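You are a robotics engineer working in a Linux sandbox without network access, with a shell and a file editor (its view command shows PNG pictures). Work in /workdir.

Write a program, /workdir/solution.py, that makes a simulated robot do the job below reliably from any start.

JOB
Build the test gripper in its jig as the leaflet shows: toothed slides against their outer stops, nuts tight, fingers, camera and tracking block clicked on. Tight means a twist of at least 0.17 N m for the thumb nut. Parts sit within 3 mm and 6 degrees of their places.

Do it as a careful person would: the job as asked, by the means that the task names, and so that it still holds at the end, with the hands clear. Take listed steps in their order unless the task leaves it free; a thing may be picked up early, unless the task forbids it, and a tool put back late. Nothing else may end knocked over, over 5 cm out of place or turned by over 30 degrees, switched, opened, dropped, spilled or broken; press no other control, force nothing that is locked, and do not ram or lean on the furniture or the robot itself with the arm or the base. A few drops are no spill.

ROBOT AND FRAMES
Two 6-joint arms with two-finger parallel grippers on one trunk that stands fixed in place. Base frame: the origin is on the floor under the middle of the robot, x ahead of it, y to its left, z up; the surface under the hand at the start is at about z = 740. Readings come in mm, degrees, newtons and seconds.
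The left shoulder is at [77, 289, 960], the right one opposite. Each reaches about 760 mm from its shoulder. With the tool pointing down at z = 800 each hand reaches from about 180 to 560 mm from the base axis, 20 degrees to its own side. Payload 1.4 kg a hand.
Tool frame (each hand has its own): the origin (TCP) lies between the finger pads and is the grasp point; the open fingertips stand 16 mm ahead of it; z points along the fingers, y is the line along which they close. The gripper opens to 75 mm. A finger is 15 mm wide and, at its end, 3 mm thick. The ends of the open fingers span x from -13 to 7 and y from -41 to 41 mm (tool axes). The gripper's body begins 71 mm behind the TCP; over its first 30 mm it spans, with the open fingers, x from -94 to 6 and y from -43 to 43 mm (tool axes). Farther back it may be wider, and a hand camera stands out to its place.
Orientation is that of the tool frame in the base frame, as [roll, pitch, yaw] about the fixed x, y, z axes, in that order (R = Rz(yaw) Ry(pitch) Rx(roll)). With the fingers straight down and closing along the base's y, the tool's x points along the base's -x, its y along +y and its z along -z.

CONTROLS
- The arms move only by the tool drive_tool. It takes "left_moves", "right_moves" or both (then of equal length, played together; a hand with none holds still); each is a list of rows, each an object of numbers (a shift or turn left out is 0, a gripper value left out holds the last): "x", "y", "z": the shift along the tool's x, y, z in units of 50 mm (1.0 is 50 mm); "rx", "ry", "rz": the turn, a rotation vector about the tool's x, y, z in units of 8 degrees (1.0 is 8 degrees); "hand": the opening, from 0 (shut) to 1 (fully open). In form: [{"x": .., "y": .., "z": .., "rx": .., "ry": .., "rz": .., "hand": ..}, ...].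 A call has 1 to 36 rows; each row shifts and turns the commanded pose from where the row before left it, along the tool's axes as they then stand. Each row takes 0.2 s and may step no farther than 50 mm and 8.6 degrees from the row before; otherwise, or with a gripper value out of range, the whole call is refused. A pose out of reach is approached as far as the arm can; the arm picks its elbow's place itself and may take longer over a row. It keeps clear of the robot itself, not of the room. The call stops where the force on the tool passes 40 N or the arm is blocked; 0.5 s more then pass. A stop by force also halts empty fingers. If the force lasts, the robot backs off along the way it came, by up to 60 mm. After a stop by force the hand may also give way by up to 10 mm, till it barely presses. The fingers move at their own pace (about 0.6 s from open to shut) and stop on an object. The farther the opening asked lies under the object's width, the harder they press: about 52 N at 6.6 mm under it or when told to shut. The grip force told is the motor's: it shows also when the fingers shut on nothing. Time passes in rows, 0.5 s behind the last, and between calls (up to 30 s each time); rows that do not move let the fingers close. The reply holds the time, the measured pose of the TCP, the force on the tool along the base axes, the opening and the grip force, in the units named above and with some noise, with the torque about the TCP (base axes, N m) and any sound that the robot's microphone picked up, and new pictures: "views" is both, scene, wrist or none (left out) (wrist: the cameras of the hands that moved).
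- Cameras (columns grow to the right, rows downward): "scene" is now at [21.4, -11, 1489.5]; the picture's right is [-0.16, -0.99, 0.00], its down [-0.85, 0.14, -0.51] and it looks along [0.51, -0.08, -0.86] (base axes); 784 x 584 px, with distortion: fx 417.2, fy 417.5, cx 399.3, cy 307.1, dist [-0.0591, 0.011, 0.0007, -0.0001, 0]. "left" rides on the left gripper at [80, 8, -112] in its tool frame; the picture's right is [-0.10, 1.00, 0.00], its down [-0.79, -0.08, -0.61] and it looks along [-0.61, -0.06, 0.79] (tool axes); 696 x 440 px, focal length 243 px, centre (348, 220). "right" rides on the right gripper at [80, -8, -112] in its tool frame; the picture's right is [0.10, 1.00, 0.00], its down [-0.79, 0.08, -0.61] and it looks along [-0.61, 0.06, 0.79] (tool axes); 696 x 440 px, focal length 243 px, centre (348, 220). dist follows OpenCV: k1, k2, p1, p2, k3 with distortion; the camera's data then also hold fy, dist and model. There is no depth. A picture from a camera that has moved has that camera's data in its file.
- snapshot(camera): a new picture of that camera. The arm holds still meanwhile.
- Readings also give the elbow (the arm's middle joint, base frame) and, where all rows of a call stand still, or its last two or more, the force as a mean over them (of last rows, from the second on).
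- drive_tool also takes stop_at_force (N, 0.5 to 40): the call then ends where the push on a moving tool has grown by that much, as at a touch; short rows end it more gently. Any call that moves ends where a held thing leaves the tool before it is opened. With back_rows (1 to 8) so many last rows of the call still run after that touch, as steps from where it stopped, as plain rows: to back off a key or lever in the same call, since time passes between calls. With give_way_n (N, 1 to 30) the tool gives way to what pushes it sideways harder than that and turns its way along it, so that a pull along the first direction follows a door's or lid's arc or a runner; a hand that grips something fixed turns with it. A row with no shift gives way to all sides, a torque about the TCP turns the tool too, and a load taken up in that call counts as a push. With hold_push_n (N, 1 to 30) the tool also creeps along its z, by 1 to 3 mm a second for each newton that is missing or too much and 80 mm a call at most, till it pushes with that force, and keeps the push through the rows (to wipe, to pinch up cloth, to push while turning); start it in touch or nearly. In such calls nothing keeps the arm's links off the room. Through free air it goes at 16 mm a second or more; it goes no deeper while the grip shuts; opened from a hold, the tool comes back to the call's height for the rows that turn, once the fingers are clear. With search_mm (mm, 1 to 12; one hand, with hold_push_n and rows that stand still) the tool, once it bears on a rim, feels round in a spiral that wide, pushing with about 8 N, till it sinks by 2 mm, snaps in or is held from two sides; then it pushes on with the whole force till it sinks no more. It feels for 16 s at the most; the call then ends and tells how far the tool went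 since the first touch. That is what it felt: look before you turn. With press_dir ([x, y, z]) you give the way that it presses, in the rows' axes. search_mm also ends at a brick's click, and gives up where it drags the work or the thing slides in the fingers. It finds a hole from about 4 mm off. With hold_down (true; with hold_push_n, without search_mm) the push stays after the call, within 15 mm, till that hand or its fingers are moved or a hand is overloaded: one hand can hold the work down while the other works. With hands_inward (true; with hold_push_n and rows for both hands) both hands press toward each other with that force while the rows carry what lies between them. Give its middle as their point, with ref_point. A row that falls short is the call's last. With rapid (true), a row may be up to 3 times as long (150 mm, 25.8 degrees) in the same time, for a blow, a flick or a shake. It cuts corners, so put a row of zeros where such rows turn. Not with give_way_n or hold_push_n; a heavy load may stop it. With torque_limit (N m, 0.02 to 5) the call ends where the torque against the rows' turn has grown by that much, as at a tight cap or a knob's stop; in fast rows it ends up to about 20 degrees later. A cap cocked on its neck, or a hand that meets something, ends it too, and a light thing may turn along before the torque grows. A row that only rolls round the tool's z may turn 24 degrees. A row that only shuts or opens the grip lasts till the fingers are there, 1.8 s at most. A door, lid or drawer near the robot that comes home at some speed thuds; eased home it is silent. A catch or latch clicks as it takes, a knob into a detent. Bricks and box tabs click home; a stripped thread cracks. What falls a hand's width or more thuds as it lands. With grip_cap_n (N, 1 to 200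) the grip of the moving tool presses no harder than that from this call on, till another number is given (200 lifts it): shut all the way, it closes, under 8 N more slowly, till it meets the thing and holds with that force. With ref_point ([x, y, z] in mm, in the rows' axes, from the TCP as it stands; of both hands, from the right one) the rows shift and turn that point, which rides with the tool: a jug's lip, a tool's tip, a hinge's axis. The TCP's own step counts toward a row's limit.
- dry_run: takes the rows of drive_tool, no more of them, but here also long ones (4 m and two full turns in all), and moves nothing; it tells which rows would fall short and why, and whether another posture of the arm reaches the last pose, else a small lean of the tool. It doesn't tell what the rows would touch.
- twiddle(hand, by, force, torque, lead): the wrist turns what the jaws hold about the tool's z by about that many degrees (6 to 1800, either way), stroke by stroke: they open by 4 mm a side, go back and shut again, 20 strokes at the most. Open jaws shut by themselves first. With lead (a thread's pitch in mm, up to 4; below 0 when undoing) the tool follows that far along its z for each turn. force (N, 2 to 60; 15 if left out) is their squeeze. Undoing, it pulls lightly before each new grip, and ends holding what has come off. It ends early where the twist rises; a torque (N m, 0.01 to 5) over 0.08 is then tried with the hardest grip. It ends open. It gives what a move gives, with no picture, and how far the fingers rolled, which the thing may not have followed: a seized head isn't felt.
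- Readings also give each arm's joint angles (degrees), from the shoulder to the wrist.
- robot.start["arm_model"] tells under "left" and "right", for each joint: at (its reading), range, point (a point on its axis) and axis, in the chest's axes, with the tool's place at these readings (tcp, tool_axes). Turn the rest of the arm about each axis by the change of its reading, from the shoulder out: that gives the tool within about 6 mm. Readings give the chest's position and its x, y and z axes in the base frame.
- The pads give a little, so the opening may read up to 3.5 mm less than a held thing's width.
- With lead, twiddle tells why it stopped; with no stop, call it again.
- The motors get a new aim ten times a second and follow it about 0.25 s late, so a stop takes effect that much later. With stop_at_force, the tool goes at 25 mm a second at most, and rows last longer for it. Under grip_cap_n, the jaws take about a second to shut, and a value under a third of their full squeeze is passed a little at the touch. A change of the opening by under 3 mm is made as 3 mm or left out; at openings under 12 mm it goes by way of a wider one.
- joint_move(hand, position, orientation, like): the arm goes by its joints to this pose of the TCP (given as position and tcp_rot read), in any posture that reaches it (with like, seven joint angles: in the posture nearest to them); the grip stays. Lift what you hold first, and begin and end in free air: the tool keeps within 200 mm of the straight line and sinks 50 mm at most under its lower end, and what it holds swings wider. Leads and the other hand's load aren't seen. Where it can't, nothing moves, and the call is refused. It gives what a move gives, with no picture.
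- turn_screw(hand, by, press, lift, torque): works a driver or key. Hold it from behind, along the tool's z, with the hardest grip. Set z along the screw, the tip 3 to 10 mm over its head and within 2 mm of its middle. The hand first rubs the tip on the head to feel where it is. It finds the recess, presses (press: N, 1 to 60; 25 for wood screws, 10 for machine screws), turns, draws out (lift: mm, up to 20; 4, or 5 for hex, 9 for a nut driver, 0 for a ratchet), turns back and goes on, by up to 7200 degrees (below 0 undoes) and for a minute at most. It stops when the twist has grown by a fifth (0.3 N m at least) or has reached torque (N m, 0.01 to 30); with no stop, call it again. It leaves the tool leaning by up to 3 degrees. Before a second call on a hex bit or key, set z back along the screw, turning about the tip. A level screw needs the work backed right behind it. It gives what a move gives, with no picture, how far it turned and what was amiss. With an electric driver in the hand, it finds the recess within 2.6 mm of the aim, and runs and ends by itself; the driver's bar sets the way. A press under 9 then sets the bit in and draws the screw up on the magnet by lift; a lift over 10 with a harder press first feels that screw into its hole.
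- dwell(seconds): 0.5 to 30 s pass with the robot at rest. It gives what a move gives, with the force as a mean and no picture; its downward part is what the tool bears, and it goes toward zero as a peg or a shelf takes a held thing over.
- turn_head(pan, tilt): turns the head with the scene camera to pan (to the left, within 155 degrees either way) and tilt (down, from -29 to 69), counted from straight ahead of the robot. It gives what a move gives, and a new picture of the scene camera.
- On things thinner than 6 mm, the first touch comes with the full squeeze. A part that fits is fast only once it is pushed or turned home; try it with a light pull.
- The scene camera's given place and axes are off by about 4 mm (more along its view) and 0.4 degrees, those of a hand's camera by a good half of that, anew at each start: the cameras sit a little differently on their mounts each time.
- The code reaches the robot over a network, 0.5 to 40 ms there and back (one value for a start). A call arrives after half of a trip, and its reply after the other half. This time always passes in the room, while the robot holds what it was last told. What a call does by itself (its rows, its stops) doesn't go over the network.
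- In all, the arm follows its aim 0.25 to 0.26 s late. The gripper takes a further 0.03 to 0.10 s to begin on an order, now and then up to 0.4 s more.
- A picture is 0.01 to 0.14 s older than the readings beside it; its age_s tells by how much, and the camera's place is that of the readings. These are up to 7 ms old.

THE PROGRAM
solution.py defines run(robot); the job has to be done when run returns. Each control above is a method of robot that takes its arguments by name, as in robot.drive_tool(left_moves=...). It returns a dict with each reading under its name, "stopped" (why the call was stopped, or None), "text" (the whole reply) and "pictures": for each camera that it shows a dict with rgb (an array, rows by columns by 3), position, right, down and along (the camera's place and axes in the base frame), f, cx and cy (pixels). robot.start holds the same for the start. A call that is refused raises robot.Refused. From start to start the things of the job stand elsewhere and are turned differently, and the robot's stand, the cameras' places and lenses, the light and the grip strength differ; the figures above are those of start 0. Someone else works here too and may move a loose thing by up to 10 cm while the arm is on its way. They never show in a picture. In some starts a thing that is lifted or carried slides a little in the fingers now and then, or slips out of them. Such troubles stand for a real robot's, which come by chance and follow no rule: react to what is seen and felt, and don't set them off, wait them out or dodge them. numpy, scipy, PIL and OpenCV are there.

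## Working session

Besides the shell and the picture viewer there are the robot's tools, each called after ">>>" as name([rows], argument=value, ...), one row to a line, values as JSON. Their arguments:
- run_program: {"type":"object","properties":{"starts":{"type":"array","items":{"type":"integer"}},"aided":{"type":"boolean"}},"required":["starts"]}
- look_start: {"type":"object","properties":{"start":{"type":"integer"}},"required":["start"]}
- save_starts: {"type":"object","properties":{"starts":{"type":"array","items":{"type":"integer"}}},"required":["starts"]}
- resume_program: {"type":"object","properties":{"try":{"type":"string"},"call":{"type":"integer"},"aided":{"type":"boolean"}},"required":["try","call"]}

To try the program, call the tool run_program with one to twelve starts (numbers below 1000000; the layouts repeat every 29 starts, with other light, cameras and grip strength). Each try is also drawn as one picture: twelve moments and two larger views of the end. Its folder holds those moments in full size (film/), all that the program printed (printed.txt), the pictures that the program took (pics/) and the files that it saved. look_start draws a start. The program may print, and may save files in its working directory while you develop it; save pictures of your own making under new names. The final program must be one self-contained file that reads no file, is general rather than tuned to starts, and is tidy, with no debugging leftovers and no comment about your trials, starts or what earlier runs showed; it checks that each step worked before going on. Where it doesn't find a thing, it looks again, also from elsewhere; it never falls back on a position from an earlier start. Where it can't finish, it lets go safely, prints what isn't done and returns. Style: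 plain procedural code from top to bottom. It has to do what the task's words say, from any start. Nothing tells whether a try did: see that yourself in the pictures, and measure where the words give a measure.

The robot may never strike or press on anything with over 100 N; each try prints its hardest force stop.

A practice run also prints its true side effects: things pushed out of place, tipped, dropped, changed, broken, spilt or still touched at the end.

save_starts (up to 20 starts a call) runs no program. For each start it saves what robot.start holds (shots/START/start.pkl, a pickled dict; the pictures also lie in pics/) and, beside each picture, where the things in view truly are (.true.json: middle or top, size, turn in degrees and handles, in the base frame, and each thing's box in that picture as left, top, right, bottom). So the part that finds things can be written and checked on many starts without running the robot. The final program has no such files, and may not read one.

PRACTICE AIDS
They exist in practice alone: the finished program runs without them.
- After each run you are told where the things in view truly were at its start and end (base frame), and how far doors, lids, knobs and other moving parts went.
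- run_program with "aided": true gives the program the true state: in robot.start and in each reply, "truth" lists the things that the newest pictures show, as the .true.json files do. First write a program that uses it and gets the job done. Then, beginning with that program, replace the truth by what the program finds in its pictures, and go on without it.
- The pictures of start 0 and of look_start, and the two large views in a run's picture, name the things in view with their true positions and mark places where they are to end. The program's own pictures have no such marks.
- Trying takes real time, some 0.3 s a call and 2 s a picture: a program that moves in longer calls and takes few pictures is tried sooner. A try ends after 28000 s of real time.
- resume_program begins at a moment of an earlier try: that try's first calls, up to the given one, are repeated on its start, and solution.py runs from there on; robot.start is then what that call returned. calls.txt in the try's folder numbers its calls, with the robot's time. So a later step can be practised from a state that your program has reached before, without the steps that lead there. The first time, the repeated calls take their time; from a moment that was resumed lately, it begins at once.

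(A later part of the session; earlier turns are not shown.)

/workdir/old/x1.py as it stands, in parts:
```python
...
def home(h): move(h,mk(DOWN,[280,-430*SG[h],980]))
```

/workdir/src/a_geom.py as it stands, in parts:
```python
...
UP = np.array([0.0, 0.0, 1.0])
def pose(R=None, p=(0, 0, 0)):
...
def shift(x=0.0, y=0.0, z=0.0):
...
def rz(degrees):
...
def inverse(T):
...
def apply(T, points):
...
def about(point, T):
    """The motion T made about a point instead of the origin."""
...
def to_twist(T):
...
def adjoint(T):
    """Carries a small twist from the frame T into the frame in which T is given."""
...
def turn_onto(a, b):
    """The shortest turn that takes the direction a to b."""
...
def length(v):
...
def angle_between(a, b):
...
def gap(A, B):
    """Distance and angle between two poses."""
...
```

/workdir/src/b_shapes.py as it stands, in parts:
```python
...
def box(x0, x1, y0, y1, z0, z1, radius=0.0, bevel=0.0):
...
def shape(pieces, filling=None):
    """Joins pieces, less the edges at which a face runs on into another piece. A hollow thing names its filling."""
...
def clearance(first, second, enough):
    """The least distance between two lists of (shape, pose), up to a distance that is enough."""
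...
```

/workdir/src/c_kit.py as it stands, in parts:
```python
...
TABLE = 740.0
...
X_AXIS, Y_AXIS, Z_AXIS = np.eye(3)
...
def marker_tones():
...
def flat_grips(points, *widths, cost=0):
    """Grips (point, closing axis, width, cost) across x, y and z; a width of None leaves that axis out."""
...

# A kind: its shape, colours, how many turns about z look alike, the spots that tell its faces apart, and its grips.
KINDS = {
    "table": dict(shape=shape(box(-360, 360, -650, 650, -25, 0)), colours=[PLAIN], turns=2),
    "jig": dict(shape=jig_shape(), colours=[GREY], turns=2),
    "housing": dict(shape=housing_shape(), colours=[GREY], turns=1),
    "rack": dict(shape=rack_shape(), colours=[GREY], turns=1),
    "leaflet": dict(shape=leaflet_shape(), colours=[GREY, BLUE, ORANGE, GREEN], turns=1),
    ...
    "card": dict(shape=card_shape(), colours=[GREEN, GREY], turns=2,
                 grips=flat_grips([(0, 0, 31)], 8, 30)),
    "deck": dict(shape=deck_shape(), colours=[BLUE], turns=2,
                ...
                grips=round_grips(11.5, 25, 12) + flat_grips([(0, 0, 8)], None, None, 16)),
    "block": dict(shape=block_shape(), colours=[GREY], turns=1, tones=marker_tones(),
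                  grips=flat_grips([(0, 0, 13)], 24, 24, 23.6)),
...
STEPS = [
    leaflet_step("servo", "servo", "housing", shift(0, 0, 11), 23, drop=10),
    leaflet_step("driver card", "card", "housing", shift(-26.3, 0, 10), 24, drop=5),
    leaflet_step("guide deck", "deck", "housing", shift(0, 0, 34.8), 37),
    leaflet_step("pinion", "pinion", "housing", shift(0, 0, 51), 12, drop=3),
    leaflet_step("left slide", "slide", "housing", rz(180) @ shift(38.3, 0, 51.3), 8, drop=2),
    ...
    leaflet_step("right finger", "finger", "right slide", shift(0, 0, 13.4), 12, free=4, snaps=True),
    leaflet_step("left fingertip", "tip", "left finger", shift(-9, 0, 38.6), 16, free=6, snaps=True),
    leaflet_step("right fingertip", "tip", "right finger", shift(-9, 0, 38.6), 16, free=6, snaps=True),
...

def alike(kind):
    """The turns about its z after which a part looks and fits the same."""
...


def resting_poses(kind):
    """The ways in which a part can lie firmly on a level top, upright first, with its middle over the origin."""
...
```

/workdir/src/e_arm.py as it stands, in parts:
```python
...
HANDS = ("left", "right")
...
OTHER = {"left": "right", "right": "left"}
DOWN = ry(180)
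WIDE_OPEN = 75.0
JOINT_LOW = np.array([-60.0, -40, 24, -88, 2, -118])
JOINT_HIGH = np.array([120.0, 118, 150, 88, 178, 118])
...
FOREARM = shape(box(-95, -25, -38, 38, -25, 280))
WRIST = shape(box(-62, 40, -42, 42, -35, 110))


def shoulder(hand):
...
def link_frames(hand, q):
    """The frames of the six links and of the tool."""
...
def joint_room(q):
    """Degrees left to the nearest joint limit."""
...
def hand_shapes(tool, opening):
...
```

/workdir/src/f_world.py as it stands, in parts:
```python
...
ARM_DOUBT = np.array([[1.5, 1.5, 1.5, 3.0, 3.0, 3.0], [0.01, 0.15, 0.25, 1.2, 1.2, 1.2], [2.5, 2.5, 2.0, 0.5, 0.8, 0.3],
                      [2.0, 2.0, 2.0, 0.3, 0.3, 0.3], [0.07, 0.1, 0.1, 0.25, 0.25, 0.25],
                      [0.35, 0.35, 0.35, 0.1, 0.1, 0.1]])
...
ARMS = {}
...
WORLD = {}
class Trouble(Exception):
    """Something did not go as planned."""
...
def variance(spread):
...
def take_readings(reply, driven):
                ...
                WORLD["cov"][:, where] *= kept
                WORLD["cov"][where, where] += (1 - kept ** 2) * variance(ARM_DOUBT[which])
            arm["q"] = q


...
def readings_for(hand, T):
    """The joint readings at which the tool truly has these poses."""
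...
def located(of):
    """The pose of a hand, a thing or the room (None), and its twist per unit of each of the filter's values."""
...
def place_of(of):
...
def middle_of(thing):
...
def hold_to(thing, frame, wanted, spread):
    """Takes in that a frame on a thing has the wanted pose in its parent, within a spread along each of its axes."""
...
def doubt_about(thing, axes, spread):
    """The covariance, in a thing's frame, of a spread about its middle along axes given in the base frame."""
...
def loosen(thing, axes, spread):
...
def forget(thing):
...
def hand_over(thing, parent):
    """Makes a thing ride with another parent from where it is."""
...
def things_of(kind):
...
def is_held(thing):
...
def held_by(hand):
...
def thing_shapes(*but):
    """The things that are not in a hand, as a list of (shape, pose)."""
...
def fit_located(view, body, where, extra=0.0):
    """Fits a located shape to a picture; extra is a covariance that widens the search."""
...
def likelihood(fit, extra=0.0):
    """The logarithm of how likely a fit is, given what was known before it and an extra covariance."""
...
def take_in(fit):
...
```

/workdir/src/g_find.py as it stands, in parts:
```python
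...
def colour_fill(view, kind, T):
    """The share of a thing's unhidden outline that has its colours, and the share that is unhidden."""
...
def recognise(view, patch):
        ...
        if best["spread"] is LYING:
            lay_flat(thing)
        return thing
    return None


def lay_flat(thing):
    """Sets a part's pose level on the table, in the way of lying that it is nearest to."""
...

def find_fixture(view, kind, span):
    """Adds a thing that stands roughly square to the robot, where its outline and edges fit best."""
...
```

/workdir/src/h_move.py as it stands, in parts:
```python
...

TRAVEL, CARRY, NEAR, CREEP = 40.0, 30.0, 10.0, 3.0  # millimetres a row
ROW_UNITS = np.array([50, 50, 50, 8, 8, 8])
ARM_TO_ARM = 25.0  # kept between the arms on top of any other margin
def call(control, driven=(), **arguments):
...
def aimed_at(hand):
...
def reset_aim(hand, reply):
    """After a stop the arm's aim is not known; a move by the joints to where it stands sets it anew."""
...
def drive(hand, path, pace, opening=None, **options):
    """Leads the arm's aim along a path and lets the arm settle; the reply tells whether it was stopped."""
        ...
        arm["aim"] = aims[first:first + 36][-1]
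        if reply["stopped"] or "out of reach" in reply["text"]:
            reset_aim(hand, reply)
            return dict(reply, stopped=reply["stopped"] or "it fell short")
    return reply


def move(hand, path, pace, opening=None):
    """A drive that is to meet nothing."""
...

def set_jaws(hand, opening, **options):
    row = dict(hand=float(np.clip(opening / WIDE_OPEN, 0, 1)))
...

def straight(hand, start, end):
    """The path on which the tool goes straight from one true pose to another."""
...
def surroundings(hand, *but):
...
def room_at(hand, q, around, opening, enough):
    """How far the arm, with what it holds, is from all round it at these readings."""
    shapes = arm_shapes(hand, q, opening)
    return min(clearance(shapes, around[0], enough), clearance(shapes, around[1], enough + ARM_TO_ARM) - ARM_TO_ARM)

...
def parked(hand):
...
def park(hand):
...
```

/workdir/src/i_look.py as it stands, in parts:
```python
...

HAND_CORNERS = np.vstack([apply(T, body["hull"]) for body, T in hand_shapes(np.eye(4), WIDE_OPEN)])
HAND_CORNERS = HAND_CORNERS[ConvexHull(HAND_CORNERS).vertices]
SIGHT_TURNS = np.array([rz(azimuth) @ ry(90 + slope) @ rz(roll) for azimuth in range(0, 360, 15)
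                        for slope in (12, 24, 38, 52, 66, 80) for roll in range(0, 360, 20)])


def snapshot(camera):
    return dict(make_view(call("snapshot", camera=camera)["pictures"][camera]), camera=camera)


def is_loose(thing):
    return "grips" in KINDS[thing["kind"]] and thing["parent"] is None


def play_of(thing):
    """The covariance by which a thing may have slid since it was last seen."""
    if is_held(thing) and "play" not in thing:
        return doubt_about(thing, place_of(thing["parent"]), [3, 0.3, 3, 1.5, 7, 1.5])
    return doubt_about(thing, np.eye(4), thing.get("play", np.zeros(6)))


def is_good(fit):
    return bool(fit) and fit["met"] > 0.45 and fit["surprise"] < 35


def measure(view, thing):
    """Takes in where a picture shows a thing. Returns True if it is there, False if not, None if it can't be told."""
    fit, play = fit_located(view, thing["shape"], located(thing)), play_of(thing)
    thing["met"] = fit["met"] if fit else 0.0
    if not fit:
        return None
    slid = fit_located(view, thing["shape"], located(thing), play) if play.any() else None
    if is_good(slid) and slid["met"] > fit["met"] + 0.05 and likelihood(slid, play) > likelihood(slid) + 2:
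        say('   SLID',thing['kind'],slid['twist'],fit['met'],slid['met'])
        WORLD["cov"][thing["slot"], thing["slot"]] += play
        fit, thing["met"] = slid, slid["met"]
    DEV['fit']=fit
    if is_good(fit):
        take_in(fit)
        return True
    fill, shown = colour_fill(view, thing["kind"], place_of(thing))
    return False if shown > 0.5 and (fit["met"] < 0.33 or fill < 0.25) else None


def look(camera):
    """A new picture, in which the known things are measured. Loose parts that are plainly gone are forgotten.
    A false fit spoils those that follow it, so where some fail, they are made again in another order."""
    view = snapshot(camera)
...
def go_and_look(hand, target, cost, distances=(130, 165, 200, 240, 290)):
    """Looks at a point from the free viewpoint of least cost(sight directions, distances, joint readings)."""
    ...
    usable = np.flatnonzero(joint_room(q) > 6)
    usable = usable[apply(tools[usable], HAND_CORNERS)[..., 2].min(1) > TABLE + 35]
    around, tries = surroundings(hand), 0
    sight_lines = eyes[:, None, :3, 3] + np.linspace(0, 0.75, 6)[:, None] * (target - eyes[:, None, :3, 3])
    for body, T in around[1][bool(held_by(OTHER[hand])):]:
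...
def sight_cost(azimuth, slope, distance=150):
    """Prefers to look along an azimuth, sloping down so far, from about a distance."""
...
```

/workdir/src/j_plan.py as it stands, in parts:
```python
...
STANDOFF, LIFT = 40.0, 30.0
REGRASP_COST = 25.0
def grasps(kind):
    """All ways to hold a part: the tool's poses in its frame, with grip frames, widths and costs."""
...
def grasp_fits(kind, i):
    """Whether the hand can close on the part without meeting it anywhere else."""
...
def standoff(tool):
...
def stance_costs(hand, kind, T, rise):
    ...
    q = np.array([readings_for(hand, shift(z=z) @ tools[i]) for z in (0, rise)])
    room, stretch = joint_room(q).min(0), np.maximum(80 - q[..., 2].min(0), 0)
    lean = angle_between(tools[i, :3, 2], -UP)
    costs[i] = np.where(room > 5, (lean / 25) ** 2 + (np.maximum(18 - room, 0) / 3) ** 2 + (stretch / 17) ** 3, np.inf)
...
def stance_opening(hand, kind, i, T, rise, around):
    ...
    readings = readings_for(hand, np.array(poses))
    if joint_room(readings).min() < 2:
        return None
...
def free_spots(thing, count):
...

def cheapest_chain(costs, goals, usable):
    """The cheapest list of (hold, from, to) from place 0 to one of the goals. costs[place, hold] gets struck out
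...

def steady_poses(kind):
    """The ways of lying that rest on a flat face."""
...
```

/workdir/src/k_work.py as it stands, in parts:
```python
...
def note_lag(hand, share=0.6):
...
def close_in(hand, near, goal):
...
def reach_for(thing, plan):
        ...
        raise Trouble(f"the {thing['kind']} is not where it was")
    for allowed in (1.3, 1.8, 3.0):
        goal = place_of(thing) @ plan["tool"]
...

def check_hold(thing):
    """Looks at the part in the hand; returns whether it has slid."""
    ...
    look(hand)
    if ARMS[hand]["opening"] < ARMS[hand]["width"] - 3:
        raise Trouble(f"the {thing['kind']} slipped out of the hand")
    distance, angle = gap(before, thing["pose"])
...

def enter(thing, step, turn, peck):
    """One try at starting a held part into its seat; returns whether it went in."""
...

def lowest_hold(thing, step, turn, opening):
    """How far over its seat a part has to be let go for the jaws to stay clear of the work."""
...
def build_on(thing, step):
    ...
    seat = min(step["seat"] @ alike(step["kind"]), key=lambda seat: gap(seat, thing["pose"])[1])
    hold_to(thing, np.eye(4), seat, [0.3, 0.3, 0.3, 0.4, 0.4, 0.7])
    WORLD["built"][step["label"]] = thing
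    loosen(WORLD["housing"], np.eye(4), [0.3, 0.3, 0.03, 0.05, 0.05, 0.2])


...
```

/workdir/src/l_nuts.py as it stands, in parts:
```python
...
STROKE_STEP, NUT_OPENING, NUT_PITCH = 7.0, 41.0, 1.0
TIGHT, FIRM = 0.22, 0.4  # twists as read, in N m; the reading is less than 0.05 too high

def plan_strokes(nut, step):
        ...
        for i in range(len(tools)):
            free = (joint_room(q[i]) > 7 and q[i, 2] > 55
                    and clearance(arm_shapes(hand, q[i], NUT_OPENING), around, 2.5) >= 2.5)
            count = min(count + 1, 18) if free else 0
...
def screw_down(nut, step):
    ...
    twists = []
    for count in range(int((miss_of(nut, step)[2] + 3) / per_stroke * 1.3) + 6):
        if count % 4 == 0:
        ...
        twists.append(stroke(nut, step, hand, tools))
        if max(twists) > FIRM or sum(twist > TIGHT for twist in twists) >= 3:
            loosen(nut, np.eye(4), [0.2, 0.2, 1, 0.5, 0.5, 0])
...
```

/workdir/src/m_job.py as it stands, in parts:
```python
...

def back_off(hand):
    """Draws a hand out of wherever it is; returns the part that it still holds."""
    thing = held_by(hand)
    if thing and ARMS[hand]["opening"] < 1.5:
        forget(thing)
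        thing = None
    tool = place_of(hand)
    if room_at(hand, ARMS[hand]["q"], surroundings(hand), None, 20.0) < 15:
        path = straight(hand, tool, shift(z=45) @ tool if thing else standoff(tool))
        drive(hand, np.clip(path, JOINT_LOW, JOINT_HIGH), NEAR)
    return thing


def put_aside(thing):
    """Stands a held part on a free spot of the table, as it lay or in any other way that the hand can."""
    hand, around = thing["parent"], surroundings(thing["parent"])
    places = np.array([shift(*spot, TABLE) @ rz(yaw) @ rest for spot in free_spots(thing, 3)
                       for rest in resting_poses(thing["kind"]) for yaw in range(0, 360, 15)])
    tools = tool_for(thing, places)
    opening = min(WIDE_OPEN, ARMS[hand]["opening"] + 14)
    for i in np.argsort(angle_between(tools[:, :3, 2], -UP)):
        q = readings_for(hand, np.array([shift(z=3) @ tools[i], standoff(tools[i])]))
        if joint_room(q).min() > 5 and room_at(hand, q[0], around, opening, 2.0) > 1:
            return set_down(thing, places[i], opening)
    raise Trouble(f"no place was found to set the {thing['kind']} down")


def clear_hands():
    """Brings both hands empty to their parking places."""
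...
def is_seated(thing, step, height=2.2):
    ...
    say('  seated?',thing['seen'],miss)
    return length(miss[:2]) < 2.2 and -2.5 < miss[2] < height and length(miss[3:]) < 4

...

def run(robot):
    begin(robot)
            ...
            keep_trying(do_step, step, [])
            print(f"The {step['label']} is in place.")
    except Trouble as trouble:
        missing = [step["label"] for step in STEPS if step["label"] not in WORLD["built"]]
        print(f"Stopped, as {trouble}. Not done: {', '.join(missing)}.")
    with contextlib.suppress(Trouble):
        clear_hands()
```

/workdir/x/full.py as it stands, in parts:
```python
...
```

View /workdir/w/a.png

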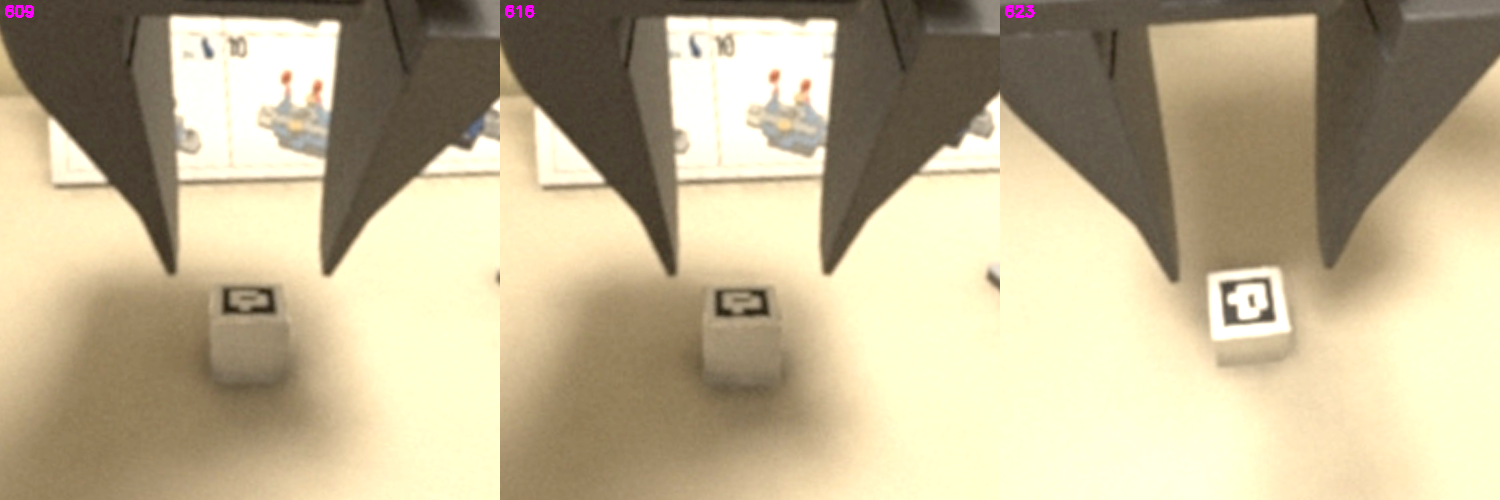

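```bash
cd /workdir && cp -r src old/src_ctx6 && cat > w/ed.py <<'EOF'
import sys
def sub(path, old, new, count=1):
    p='/workdir/src/'+path; s=open(p).read()
    assert s.count(old)>=1, (path, old[:70], 'missing')
    assert count==0 or s.count(old)==count, (path, old[:70], s.count(old))
    open(p,'w').write(s.replace(old,new))
def block(path, start, end, new):
    """replace from the line starting with start up to (not including) end"""
    p='/workdir/src/'+path; s=open(p).read()
    assert s.count(start)==1,(path,start,s.count(start))
    i=s.index(start); j=s.index(end,i+1) if end else len(s)
    open(p,'w').write(s[:i]+new+s[j:])
EOF
cat > w/e1.py <<'EOF'
from ed import *
# kit
sub('c_kit.py','''grips=flat_grips([(0, 0, 31)], 8, 30)),''','''grips=flat_grips([(0, 0, 31)], 8, 30) + flat_grips([(-2, 0, 35), (0, 0, 35), (2, 0, 35)], None, 30, cost=6)),''')
sub('c_kit.py','''turns=1, tones=marker_tones(),''','''turns=1, tones=marker_tones(), faint=0.1,''')
sub('c_kit.py','''shift(-9, 0, 38.6), 16, free=6, snaps=True)''','''shift(-9, 0, 38.6), 16)''',2)
sub('c_kit.py','''# A kind: its shape, colours, how many turns about z look alike, the spots that tell its faces apart, and its grips.''',
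'''# A kind: its shape, colours, how many turns about z look alike, the spots that tell its faces apart, and its grips.
# Some may roll between the jaws, and one has faint edges, being of nearly the table's colour.''')
# arm
sub('e_arm.py','''WRIST = shape(box(-62, 40, -42, 42, -35, 110))
''','''WRIST = shape(box(-62, 40, -42, 42, -35, 110))
TRUNK = np.array([165.0, 400.0, 1000.0])  # how far the room that the robot keeps round its body reaches
''')
open('/workdir/src/e_arm.py','a').write('''HAND_CORNERS = np.vstack([apply(T, body["hull"]) for body, T in hand_shapes(np.eye(4), WIDE_OPEN)])
HAND_CORNERS = HAND_CORNERS[ConvexHull(HAND_CORNERS).vertices]


def trunk_room(hand, q):
    """Millimetres left between the robot's body and the hand or the wrist."""
    frames = link_frames(hand, q)
    points = np.concatenate([apply(frames[6], HAND_CORNERS), apply(frames[3], WRIST["hull"])], -2)
    return (np.abs(points) - TRUNK).max(-1).min(-1)


''')
sub('i_look.py','''HAND_CORNERS = np.vstack([apply(T, body["hull"]) for body, T in hand_shapes(np.eye(4), WIDE_OPEN)])
HAND_CORNERS = HAND_CORNERS[ConvexHull(HAND_CORNERS).vertices]
''','')
sub('i_look.py','''.min(1) > TABLE + 35]
''','''.min(1) > TABLE + 35]
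    usable = usable[trunk_room(hand, q[usable]) > 5]
''')
sub('h_move.py','''    return min(clearance(shapes, around[0], enough), clearance(shapes, around[1], enough + ARM_TO_ARM) - ARM_TO_ARM)''',
'''    return min(clearance(shapes, around[0], enough), clearance(shapes, around[1], enough + ARM_TO_ARM) - ARM_TO_ARM,
               trunk_room(hand, q) + 20)''')
# readings
sub('f_world.py','''                WORLD["cov"][where, where] += (1 - kept ** 2) * variance(ARM_DOUBT[which])
            arm["q"] = q
''','''                WORLD["cov"][where, where] += (1 - kept ** 2) * variance(ARM_DOUBT[which])
        arm["q"] = q
''')
# moving
sub('h_move.py','TRAVEL, CARRY, NEAR, CREEP = 40.0, 30.0, 10.0, 3.0','TRAVEL, CARRY, NEAR = 40.0, 30.0, 10.0')
sub('h_move.py','''        if reply["stopped"] or "out of reach" in reply["text"]:
            reset_aim(hand, reply)
''','''        if reply["stopped"] or "out of reach" in reply["text"]:
            if "left the tool" in reply["text"]:
                forget(held_by(hand))
            reset_aim(hand, reply)
''')
block('h_move.py','def set_jaws(','def straight(','''def set_jaws(hand, opening):
    row = dict(hand=float(np.clip(opening / WIDE_OPEN, 0, 1)))
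    for _ in range(3):
        reply = call("drive_tool", **{hand + "_moves": [row, {}, {}]})
        if not reply["stopped"]:
            return
        reset_aim(hand, reply)
    raise Trouble(f"the {hand} jaws were stopped: {reply['stopped']}")


''')
# measuring
block('i_look.py','def play_of(','def look(','''def play_of(thing):
    """The covariance by which a thing may have slid since it was last seen. Between the jaws it sinks and swings."""
    if not is_held(thing) or "play" in thing:
        return doubt_about(thing, np.eye(4), thing.get("play", np.zeros(6)))
    sinking = np.r_[place_of(thing["parent"])[2, :3] * [3, 0, 3], 0, 0, 0]
    A = adjoint(inverse(thing["pose"]) @ shift(z=6))
    return A @ (variance([1, 0.3, 1, 0.5, 6, 0.5]) + np.outer(sinking, sinking)) @ A.T


def measure(view, thing):
    """Takes in where a picture shows a thing. Returns True if it is there, False if not, None if it can't be told."""
    fit, play = fit_located(view, thing["shape"], located(thing)), play_of(thing)
    enough = 0.45 - KINDS[thing["kind"]].get("faint", 0)

    def is_good(fit):
        return fit and fit["met"] > enough and fit["surprise"] < 35

    thing["met"] = fit["met"] if fit else 0.0
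    if not fit:
        return None
    slid = fit_located(view, thing["shape"], located(thing), play) if play.any() else None
    if is_good(slid) and slid["met"] > fit["met"] + 0.05 and likelihood(slid, play) > likelihood(slid) + 2:
        say('   SLID',thing['kind'],slid['twist'],round(fit['met'],2),round(slid['met'],2))
        WORLD["cov"][thing["slot"], thing["slot"]] += play
        fit, thing["met"] = slid, slid["met"]
    if is_good(fit):
        take_in(fit)
        return True
    fill, shown = colour_fill(view, thing["kind"], place_of(thing))
    return False if shown > 0.5 and (fit["met"] < enough - 0.12 or fill < 0.25) else None


''')
# planning
sub('j_plan.py','''    room, stretch = joint_room(q).min(0), np.maximum(80 - q[..., 2].min(0), 0)
''','''    room, stretch = joint_room(q).min(0) * (trunk_room(hand, q[0]) > 10), np.maximum(80 - q[..., 2].min(0), 0)
''')
sub('j_plan.py','''    if joint_room(readings).min() < 2:''','''    if joint_room(readings).min() < 2 or trunk_room(hand, readings).min() < 0:''')
block('j_plan.py','def cheapest_chain(','def steady_poses(','''def cheapest_chain(costs, starts, goals, usable):
    """The cheapest list of (hold, from, to) from one of the first so many places to one of the goals.
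    costs[place, hold] gets struck out where usable(place, hold) says no."""
    while True:
        left, levels = np.where(goals, 0, np.inf), []
        for _ in range(4 if len(costs) > starts + goals.sum() else 1):
            left[:starts] = np.inf
            onward = costs + left[:, None]
            through = costs + onward.min(0) + REGRASP_COST
            levels.append((through.argmin(1), onward.argmin(0)))
            left = np.where(goals, 0, through.min(1))
        chain, place = [], left[:starts].argmin()
        if not np.isfinite(left[place]):
            return None
        for holds, places in levels[::-1]:
            if not goals[place]:
                chain.append((holds[place], place, places[holds[place]]))
                place = chain[-1][2]
        failed = next(((place, hold) for hold, *ends in chain for place in ends if not usable(place, hold)), None)
        if failed is None:
            return chain
        costs[failed] = np.inf


def skewed(thing):
    """Poses near a part's own into which the closing jaws can turn it."""
    turns = [turn(way * angle) for turn, angle in ((rx, 17), (ry, 17), (rz, 20)) for way in (-1, 1)]
    return [lying_flat(thing)] + [about(middle_of(thing), turn) @ place_of(thing) for turn in turns]


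def plan_grasp(thing, lift, seats, rise, shunned):
    """The next carry on a part's way to one of its seats, keeping off the grasps that have failed."""
    kind, data = thing["kind"], grasps(thing["kind"])
    count, around = len(data["tools"]), thing_shapes(thing) + WORLD["clutter"]
    basic = data["costs"].copy()
    for tool in shunned:
        basic += 15 * (angle_between(data["tools"][:, :3, 1:3].swapaxes(1, 2), tool[:3, 1:3].T).max(1) < 25)
    for starts, regrasping in (([place_of(thing)], False), ([place_of(thing)], True), (skewed(thing), True)):
        places = [(T, lift) for T in starts] + [(seat, rise) for seat in seats]
        goals = np.arange(len(starts), len(places))
        for spot in free_spots(thing, 3) if regrasping else []:
            places += [(shift(*spot, TABLE) @ rz(yaw) @ rest, LIFT) for rest in steady_poses(kind) for yaw in range(0, 360, 30)]
        goals = np.isin(np.arange(len(places)), goals)
        costs = np.array([np.concatenate([stance_costs(hand, kind, *place) + basic / 2 for hand in HANDS])
                          for place in places], np.float32)
        costs[goals] *= 2
        openings = {}

        def usable(place, hold):
            hand, i = HANDS[hold // count], hold % count
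            if not grasp_fits(kind, i):
                costs[:, i::count] = np.inf
                return False
            if (place, hold) not in openings:
                itself = [(thing["shape"], place_of(thing))] * (len(starts) > 1 and place < len(starts))
                openings[place, hold] = stance_opening(hand, kind, i, *places[place], around + itself)
            return openings[place, hold] is not None

        chain = cheapest_chain(costs, len(starts), goals, usable)
        if chain and (regrasping or costs[0, chain[0][0]] + costs[chain[0][2], chain[0][0]] < REGRASP_COST + 10):
            hold, start, end = chain[0]
            i = hold % count
            return dict(hand=HANDS[hold // count], tool=inverse(place_of(thing)) @ starts[start] @ data["tools"][i],
                        grip=data["grips"][i], width=data["widths"][i], opening=openings[start, hold],
                        release=openings[end, hold], lift=lift, to=places[end][0],
                        seat=end - len(starts) if goals[end] else None, chain=len(chain),
                        cost=costs[start, hold] + costs[end, hold])
    raise Trouble(f"no way was found to grasp the {kind}")


''')
sub('g_find.py','''            lay_flat(thing)
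''','''            thing["pose"] = lying_flat(thing)
''')
block('g_find.py','def lay_flat(','def find_fixture(','''def lying_flat(thing):
    """A part's pose if it lay level on the table, in the way of lying that it is nearest to."""
    T, body = thing["pose"], thing["shape"]
    ups = np.array([rest[2] for rest in resting_poses(thing["kind"])])[:, :3] @ alike(thing["kind"])[:, :3, :3]
    up = max(ups.reshape(-1, 3) @ T[:3, :3].T, key=lambda up: up[2])
    T = about(apply(T, body["centre"]), turn_onto(up, UP)) @ T
    return shift(z=TABLE - apply(T, body["hull"])[:, 2].min()) @ T


''')
EOF
cd w && python3 e1.py && cd .. && cat > w/t1.py <<'EOF'
exec(open('/workdir/w/dev.py').read())
restore(None,'runs/047_start2/ck_s12.pkl')
step=STEPS[12]
for t in loose_parts(step):
    print(middle_of(t),place_of(t)[2,:3])
    seats=list(shift(z=step["drop"]) @ seat_of(step, alike(step["kind"])))
    t0=time.time()
    try:
        p=plan_grasp(t,30,seats,step['entry']+25,[]); print(brief(p)); T=place_of(t)@p['tool']; print(T, readings_for(p['hand'],T), (inverse(p['tool'])@p['grip'])[:3,1])
    except Trouble as e: print(e)
    print(time.time()-t0)
for h in HANDS: print(trunk_room(h,parked(h)))
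EOF
python3 w/t1.py
```

```text
[ 626.12 -421.23  750.8 ] [-0.32  0.95  0.01]Traceback (most recent call last):
  File "/workdir/w/t1.py", line 9, in <module>
    p=plan_grasp(t,30,seats,step['entry']+25,[]); print(brief(p)); T=place_of(t)@p['tool']; print(T, readings_for(p['hand'],T), (inverse(p['tool'])@p['grip'])[:3,1])
  File "/workdir/src/j_plan.py", line 137, in plan_grasp
    chain = cheapest_chain(costs, len(starts), goals, usable)
  File "/workdir/src/j_plan.py", line 97, in cheapest_chain
    failed = next(((place, hold) for hold, *ends in chain for place in ends if not usable(place, hold)), None)
  File "/workdir/src/j_plan.py", line 97, in <genexpr>
    failed = next(((place, hold) for hold, *ends in chain for place in ends if not usable(place, hold)), None)
                                                                                   ~~~~~~^^^^^^^^^^^^^
  File "/workdir/src/j_plan.py", line 133, in usable
    itself = [(thing["shape"], place_of(thing))] * (len(starts) > 1 and place < len(starts))
             ~~~~~~~~~~~~~~~~~~~~~~~~~~~~~~~~~~~~^~~~~~~~~~~~~~~~~~~~~~~~~~~~~~~~~~~~~~~~~~~
TypeError: can't multiply sequence by non-int of type 'numpy.bool'
```

```bash
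cd /workdir/w && python3 - <<'EOF'
from ed import *
sub('j_plan.py','''itself = [(thing["shape"], place_of(thing))] * (len(starts) > 1 and place < len(starts))''','''itself = [(thing["shape"], place_of(thing))] if 1 < len(starts) > place else []''')
EOF
cd .. && python3 w/t1.py
```

```text
[ 626.12 -421.23  750.8 ] [-0.32  0.95  0.01]
plan right chain 2 cost 12.2 w 8.1 26.1 26.1 grip [-9.  0. 44.] tcp [-11.68  11.77  54.73] lean 36 q [  6.  62.  68.  76. 107. -18.]
[[  -0.61    0.05    0.79  598.36]
 [   0.28    0.95    0.16 -417.33]
 [  -0.74    0.32   -0.59  765.46]
 [   0.      0.      0.      1.  ]] [-19.91  49.96  99.72 -24.63  63.26   2.57] [ 0.06  1.   -0.08]
2.526334047317505
89.04163056034255
89.04163056034255
```

```bash
cd /workdir/w && cat > e2.py <<'EOF'
from ed import *
block('k_work.py','    for allowed in (1.3, 1.8, 3.0):','def check_hold(','''    for allowed in (1.2, 1.6, 2.2, 3.0):
        goal = place_of(thing) @ plan["tool"]
        close_in(hand, standoff(goal), goal)
        note_lag(hand)
        look(hand)
        say('  at grasp: miss',to_twist(inverse(place_of(thing) @ plan["tool"]) @ place_of(hand)),'lag',ARMS[hand]['lag'])
        miss = length((inverse(place_of(thing) @ plan["tool"]) @ place_of(hand))[:3, 3] * [1, 0.7, 1])
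        if thing["seen"] is False or miss > 8:
            break
        if miss < allowed:
            return
    raise Trouble(f"the jaws did not get round the {thing['kind']}")


def grip(thing, plan):
    """Shuts the jaws on a part, which they centre and turn square to themselves."""
    hand, before = plan["hand"], place_of(plan["hand"])
    set_jaws(hand, 0)
    say('  width',ARMS[hand]["opening"],plan["width"],DEV['last'][hand+'_grasp_force'],to_twist(inverse(before)@place_of(hand)))
    if not -5 < ARMS[hand]["opening"] - plan["width"] < 2.5:
        set_jaws(hand, plan["opening"])
        raise Trouble(f"the jaws did not close on the {thing['kind']} as planned")
    hand_over(thing, hand)
    frame = thing["pose"] @ plan["grip"]
    pinched = turn_onto(frame[:3, 1], Y_AXIS) @ frame
    pinched[:3, 3] = frame[:3, 3] * [1, 0, 1]
    if gap(frame, pinched)[1] > 5:
        thing["pose"] = pinched @ inverse(plan["grip"])
        loosen(thing, place_of(hand), [2, 0, 2, 0, 5, 0])
    loosen(thing, place_of(hand), [0.3, 3, 0.3, 4, 1, 4])
    hold_to(thing, plan["grip"], pinched, [50, 0.3, 50, 1.1, 50, 1.1])
    if KINDS[thing["kind"]].get("rolls"):
        loosen(thing, place_of(thing), [0, 0, 0, 0, 0, 6])
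    ARMS[hand]["width"] = ARMS[hand]["opening"]


''')
sub('k_work.py','''    if ARMS[hand]["opening"] < ARMS[hand]["width"] - 3:
        raise''','''    if ARMS[hand]["opening"] < 1.5:
        forget(thing)
    if ARMS[hand]["opening"] < ARMS[hand]["width"] - 3:
        raise''')
block('k_work.py','def enter(','def lowest_hold(','''def note_touch():
    """The housing has some play in the jig, and the slides have some along their guides."""
    loosen(WORLD["housing"], np.eye(4), [0.15, 0.15, 0.02, 0.03, 0.03, 0.1])
    for slide in things_of("slide"):
        if slide["parent"] is WORLD["housing"]:
            loosen(slide, place_of(slide), [0.4, 0, 0, 0, 0, 0])


def press(thing, q, force, wiggle=0.0):
    """Bears down on a held part from an aim, wiggling it round and about its axis. The load is taken off again
    within the call, or the arm would count as blocked."""
    hand, point = thing["parent"], place_of(thing)[:3, 3]
    sways = wiggle * rz(np.arange(0, 720, 90) if wiggle else np.zeros(2))[:, :3, 0]
    twists = 0.03 * wiggle * np.sin(np.arange(len(sways)))
    path = [loaded(hand, q, point, sway - force * UP, twist * UP) for sway, twist in zip(sways, twists)]
    steady = loaded(hand, q, point, -force * UP)
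    move(hand, [steady] + path + [steady, q], CARRY)
    note_touch()


def enter(thing, step, turn, peck):
    """One try at starting a held part into its seat; returns whether it went in."""
    hand, entry = thing["parent"], step["entry"]
    started = (entry + max(entry - DIP, step["free"])) / 2

    def at(height):
        return tool_for(thing, shift(*peck, height) @ seat_of(step, turn))

    for allowed in (0.8, 1.0, 1.3, 2.0, 3.0):
        close_in(hand, at(entry + HOVER), at(entry + 4))
        note_lag(hand)
        check_hold(thing)
        say('  hover',peck,miss_of(thing,step),ARMS[hand]['lag'])
        if length((place_of(thing) - shift(*peck) @ seat_of(step))[:2, 3]) < allowed:
            break
    path = straight(hand, place_of(hand), at(entry - DIP)) - ARMS[hand]["lag"]
    move(hand, path, NEAR)
    note_touch()
    check_hold(thing)
    say('  dip',miss_of(thing,step))
    if miss_of(thing, step)[2] > started:
        press(thing, path[-1], 5 if thing["shape"]["reach"] < 45 else 3, 1.5)
        check_hold(thing)
        say('  nudged',miss_of(thing,step))
    return miss_of(thing, step)[2] < started


def push_home(thing, step, turn, height):
    """Leads a started part down to a height over its seat and pushes it if need be; returns whether it is home."""
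    hand, snaps = thing["parent"], WORLD["snaps"]
    path = straight(hand, place_of(hand), tool_for(thing, shift(z=height - 1) @ seat_of(step, turn))) - ARMS[hand]["lag"]
    move(hand, path, NEAR)
    for force in (0, 6) + (SNAP_PUSHES if step["snaps"] else (8, 10)):
        if force:
            press(thing, path[-1], force, 1.5 * (force <= 10))
        check_hold(thing)
        say('  pushed',force,miss_of(thing,step),ARMS[hand]['force'])
        over = miss_of(thing, step)[2] - height
        if WORLD["snaps"] > snaps if step["snaps"] else over < (2.5 if force else 1.5):
            return True
        if force > 6 and over > step["free"] + 4:
            break
    return False


''')
sub('k_work.py','''    hold_to(thing, np.eye(4), seat, [0.3, 0.3, 0.3, 0.4, 0.4, 0.7])
    WORLD["built"][step["label"]] = thing
    loosen(WORLD["housing"], np.eye(4), [0.3, 0.3, 0.03, 0.05, 0.05, 0.2])
''','''    loosen(thing, np.eye(4), [0.2, 0.2, 0.2 + abs(miss_of(thing, step)[2]), 0.3, 0.3, 0.3])
    hold_to(thing, np.eye(4), seat, [0.3, 0.3, 0.3, 0.4, 0.4, 0.7])
    WORLD["built"][step["label"]] = thing
    note_touch()
''')
# nuts
sub('l_nuts.py','''TIGHT, FIRM = 0.22, 0.4  # twists as read, in N m; the reading is less than 0.05 too high''',
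'''TIGHT_AFTER = {0.4: 1, 0.22: 3, 0.17: 8}  # so many strokes with such a twist, in N m as read, make a nut tight''')
sub('l_nuts.py','''max(twists) > FIRM or sum(twist > TIGHT for twist in twists) >= 3:''','''any(np.sum(np.array(twists) > twist) >= strokes for twist, strokes in TIGHT_AFTER.items()):''')
sub('l_nuts.py','''* 1.3) + 6):''','''* 1.3) + 10):''')
sub('l_nuts.py','''q[i, 2] > 55
''','''q[i, 2] > 55 and trunk_room(hand, q[i]) > 10
''')
open('/workdir/src/l_nuts.py','a').write('''def retighten(attempt):
    """The second nut may settle the stack under the first."""
    step = next(step for step in STEPS if step["kind"] == "nut")
    screw_down(WORLD["built"][step["label"]], step)


''')
# job
block('m_job.py','def back_off(','def clear_hands(','''def back_off(hand):
    """Draws a hand out of wherever it is; returns the part that it still holds."""
    if ARMS[hand]["opening"] < 1.5:
        forget(held_by(hand))
    thing, tool = held_by(hand), place_of(hand)
    if room_at(hand, ARMS[hand]["q"], surroundings(hand), None, 20.0) < 15:
        path = straight(hand, tool, shift(z=45) @ tool if thing else standoff(tool))
        drive(hand, np.clip(path, JOINT_LOW, JOINT_HIGH), NEAR)
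    return thing


def put_aside(thing):
    """Stands a held part on a free spot of the table, firmly if the hand can, or else as it hangs."""
    hand, around = thing["parent"], surroundings(thing["parent"])
    opening, hanging = min(WIDE_OPEN, ARMS[hand]["opening"] + 14), pose((DOWN @ thing["pose"])[:3, :3])
    for rests in (resting_poses(thing["kind"]), [shift(z=4 - apply(hanging, thing["shape"]["hull"])[:, 2].min()) @ hanging]):
        places = np.array([shift(*spot, TABLE) @ rz(yaw) @ rest for spot in free_spots(thing, 3)
                           for rest in rests for yaw in range(0, 360, 15)])
        tools = tool_for(thing, places)
        for i in np.argsort(angle_between(tools[:, :3, 2], -UP)):
            q = readings_for(hand, np.array([shift(z=3) @ tools[i], standoff(tools[i])]))
            if (joint_room(q).min() > 5 and trunk_room(hand, q).min() > 10
                    and room_at(hand, q[0], around, opening, 2.0) > 1):
                return set_down(thing, places[i], opening)
    raise Trouble(f"no place was found to set the {thing['kind']} down")


''')
sub('m_job.py','-2.5 < miss[2] < height','-5 < miss[2] < height')
sub('m_job.py','''            print(f"The {step['label']} is in place.")
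''','''            print(f"The {step['label']} is in place.")
            if step["label"] == "near thumb nut":
                keep_trying(retighten)
        checkpoint("s15")
''')
EOF
python3 e2.py && cd .. && grep -n 'def forget' -A3 src/f_world.py
```

```text
193:def forget(thing):
194-    THINGS[:] = [other for other in THINGS if other is not thing]
195-
196-
```

```bash
cd /workdir/w && cat > e3.py <<'EOF'
from ed import *
sub('g_find.py','''    T, body = thing["pose"], thing["shape"]
    ups''','''    T, body = place_of(thing), thing["shape"]
    ups''')
sub('c_kit.py','''def alike(kind):''','''def step_named(label):
    return next(step for step in STEPS if step["label"] == label)


def alike(kind):''')
sub('l_nuts.py','''    step = next(step for step in STEPS if step["kind"] == "nut")
    screw_down(WORLD["built"][step["label"]], step)
''','''    screw_down(WORLD["built"]["far thumb nut"], step_named("far thumb nut"))
''')
sub('m_job.py','''def run(robot):''','''def draw_out(attempt, hand):
    """Sees whether the slide on a hand's side stands at its outer stop, and draws it there by its finger if not."""
    step, slide, finger = step_named(hand + " slide"), WORLD["built"][hand + " slide"], WORLD["built"][hand + " finger"]
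    outward = place_of(slide)[:3, 0]
    for force in (4, 6, None):
        park(OTHER[hand])
        loosen(slide, place_of(slide), [1.5, 0, 0, 0, 0, 0])
        go_and_look(hand, middle_of(finger), sight_cost((0, 25, -25)[attempt % 3], 35))
        say('  slide',finger['seen'],miss_of(slide,step))
        if finger["seen"] and miss_of(slide, step)[0] > (-1 if force == 4 else -1.5):
            return
        if not finger["seen"] or not force:
            raise Trouble(f"the {step['label']} is not seen at its outer stop")
        plan = plan_grasp(finger, 0, [place_of(finger)], 0, [])
        say(step['label'],brief(plan))
        reach_for(finger, plan)
        set_jaws(plan["hand"], 0)
        aims = [loaded(plan["hand"], aimed_at(plan["hand"]), place_of(slide)[:3, 3], share * (force * outward - 2 * UP))
                for share in (1, 1, 1, 1, 0.2)]
        move(plan["hand"], aims, NEAR)
        let_go(plan["hand"], plan["opening"])


def run(robot):''')
sub('m_job.py','''        checkpoint("s15")
''','''        checkpoint("s15")
        for hand in HANDS:
            keep_trying(draw_out, hand)
        print("The gripper is built.")
''')
sub('m_job.py','''        print(f"Stopped, as {trouble}. Not done: {', '.join(missing)}.")''','''        print(f"Stopped, as {trouble}. Not done: {', '.join(missing + ['the last check of the slides'])}.")''')
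EOF
python3 e3.py && cd ..
cat > x/res.py <<'EOF'
def run(robot):
    restore(robot,CK); resync()
    try:
        for step in STEPS[FIRST:]:
            checkpoint(f"s{STEPS.index(step)}")
            keep_trying(do_step, step, [])
            if step["label"] == "near thumb nut": keep_trying(retighten)
        checkpoint("s15")
        for hand in HANDS: keep_trying(draw_out, hand)
        clear_hands()
    except Exception: say(traceback.format_exc())
    say('END')
EOF
cat > rs <<'EOF'
#!/bin/bash
# rs RUNDIR step : dev build that resumes from a checkpoint
cd /workdir; (echo "CK='/workdir/runs/$1/ck_s$2.pkl'; FIRST=$2"; cat x/res.py) > x/_r.py; ./build.sh x/_r.py; grep "CHECKPOINT s$2 " runs/$1/out.txt
EOF
chmod +x rs; ./build.sh x/full.py
```

```text
2567 solution.py
```

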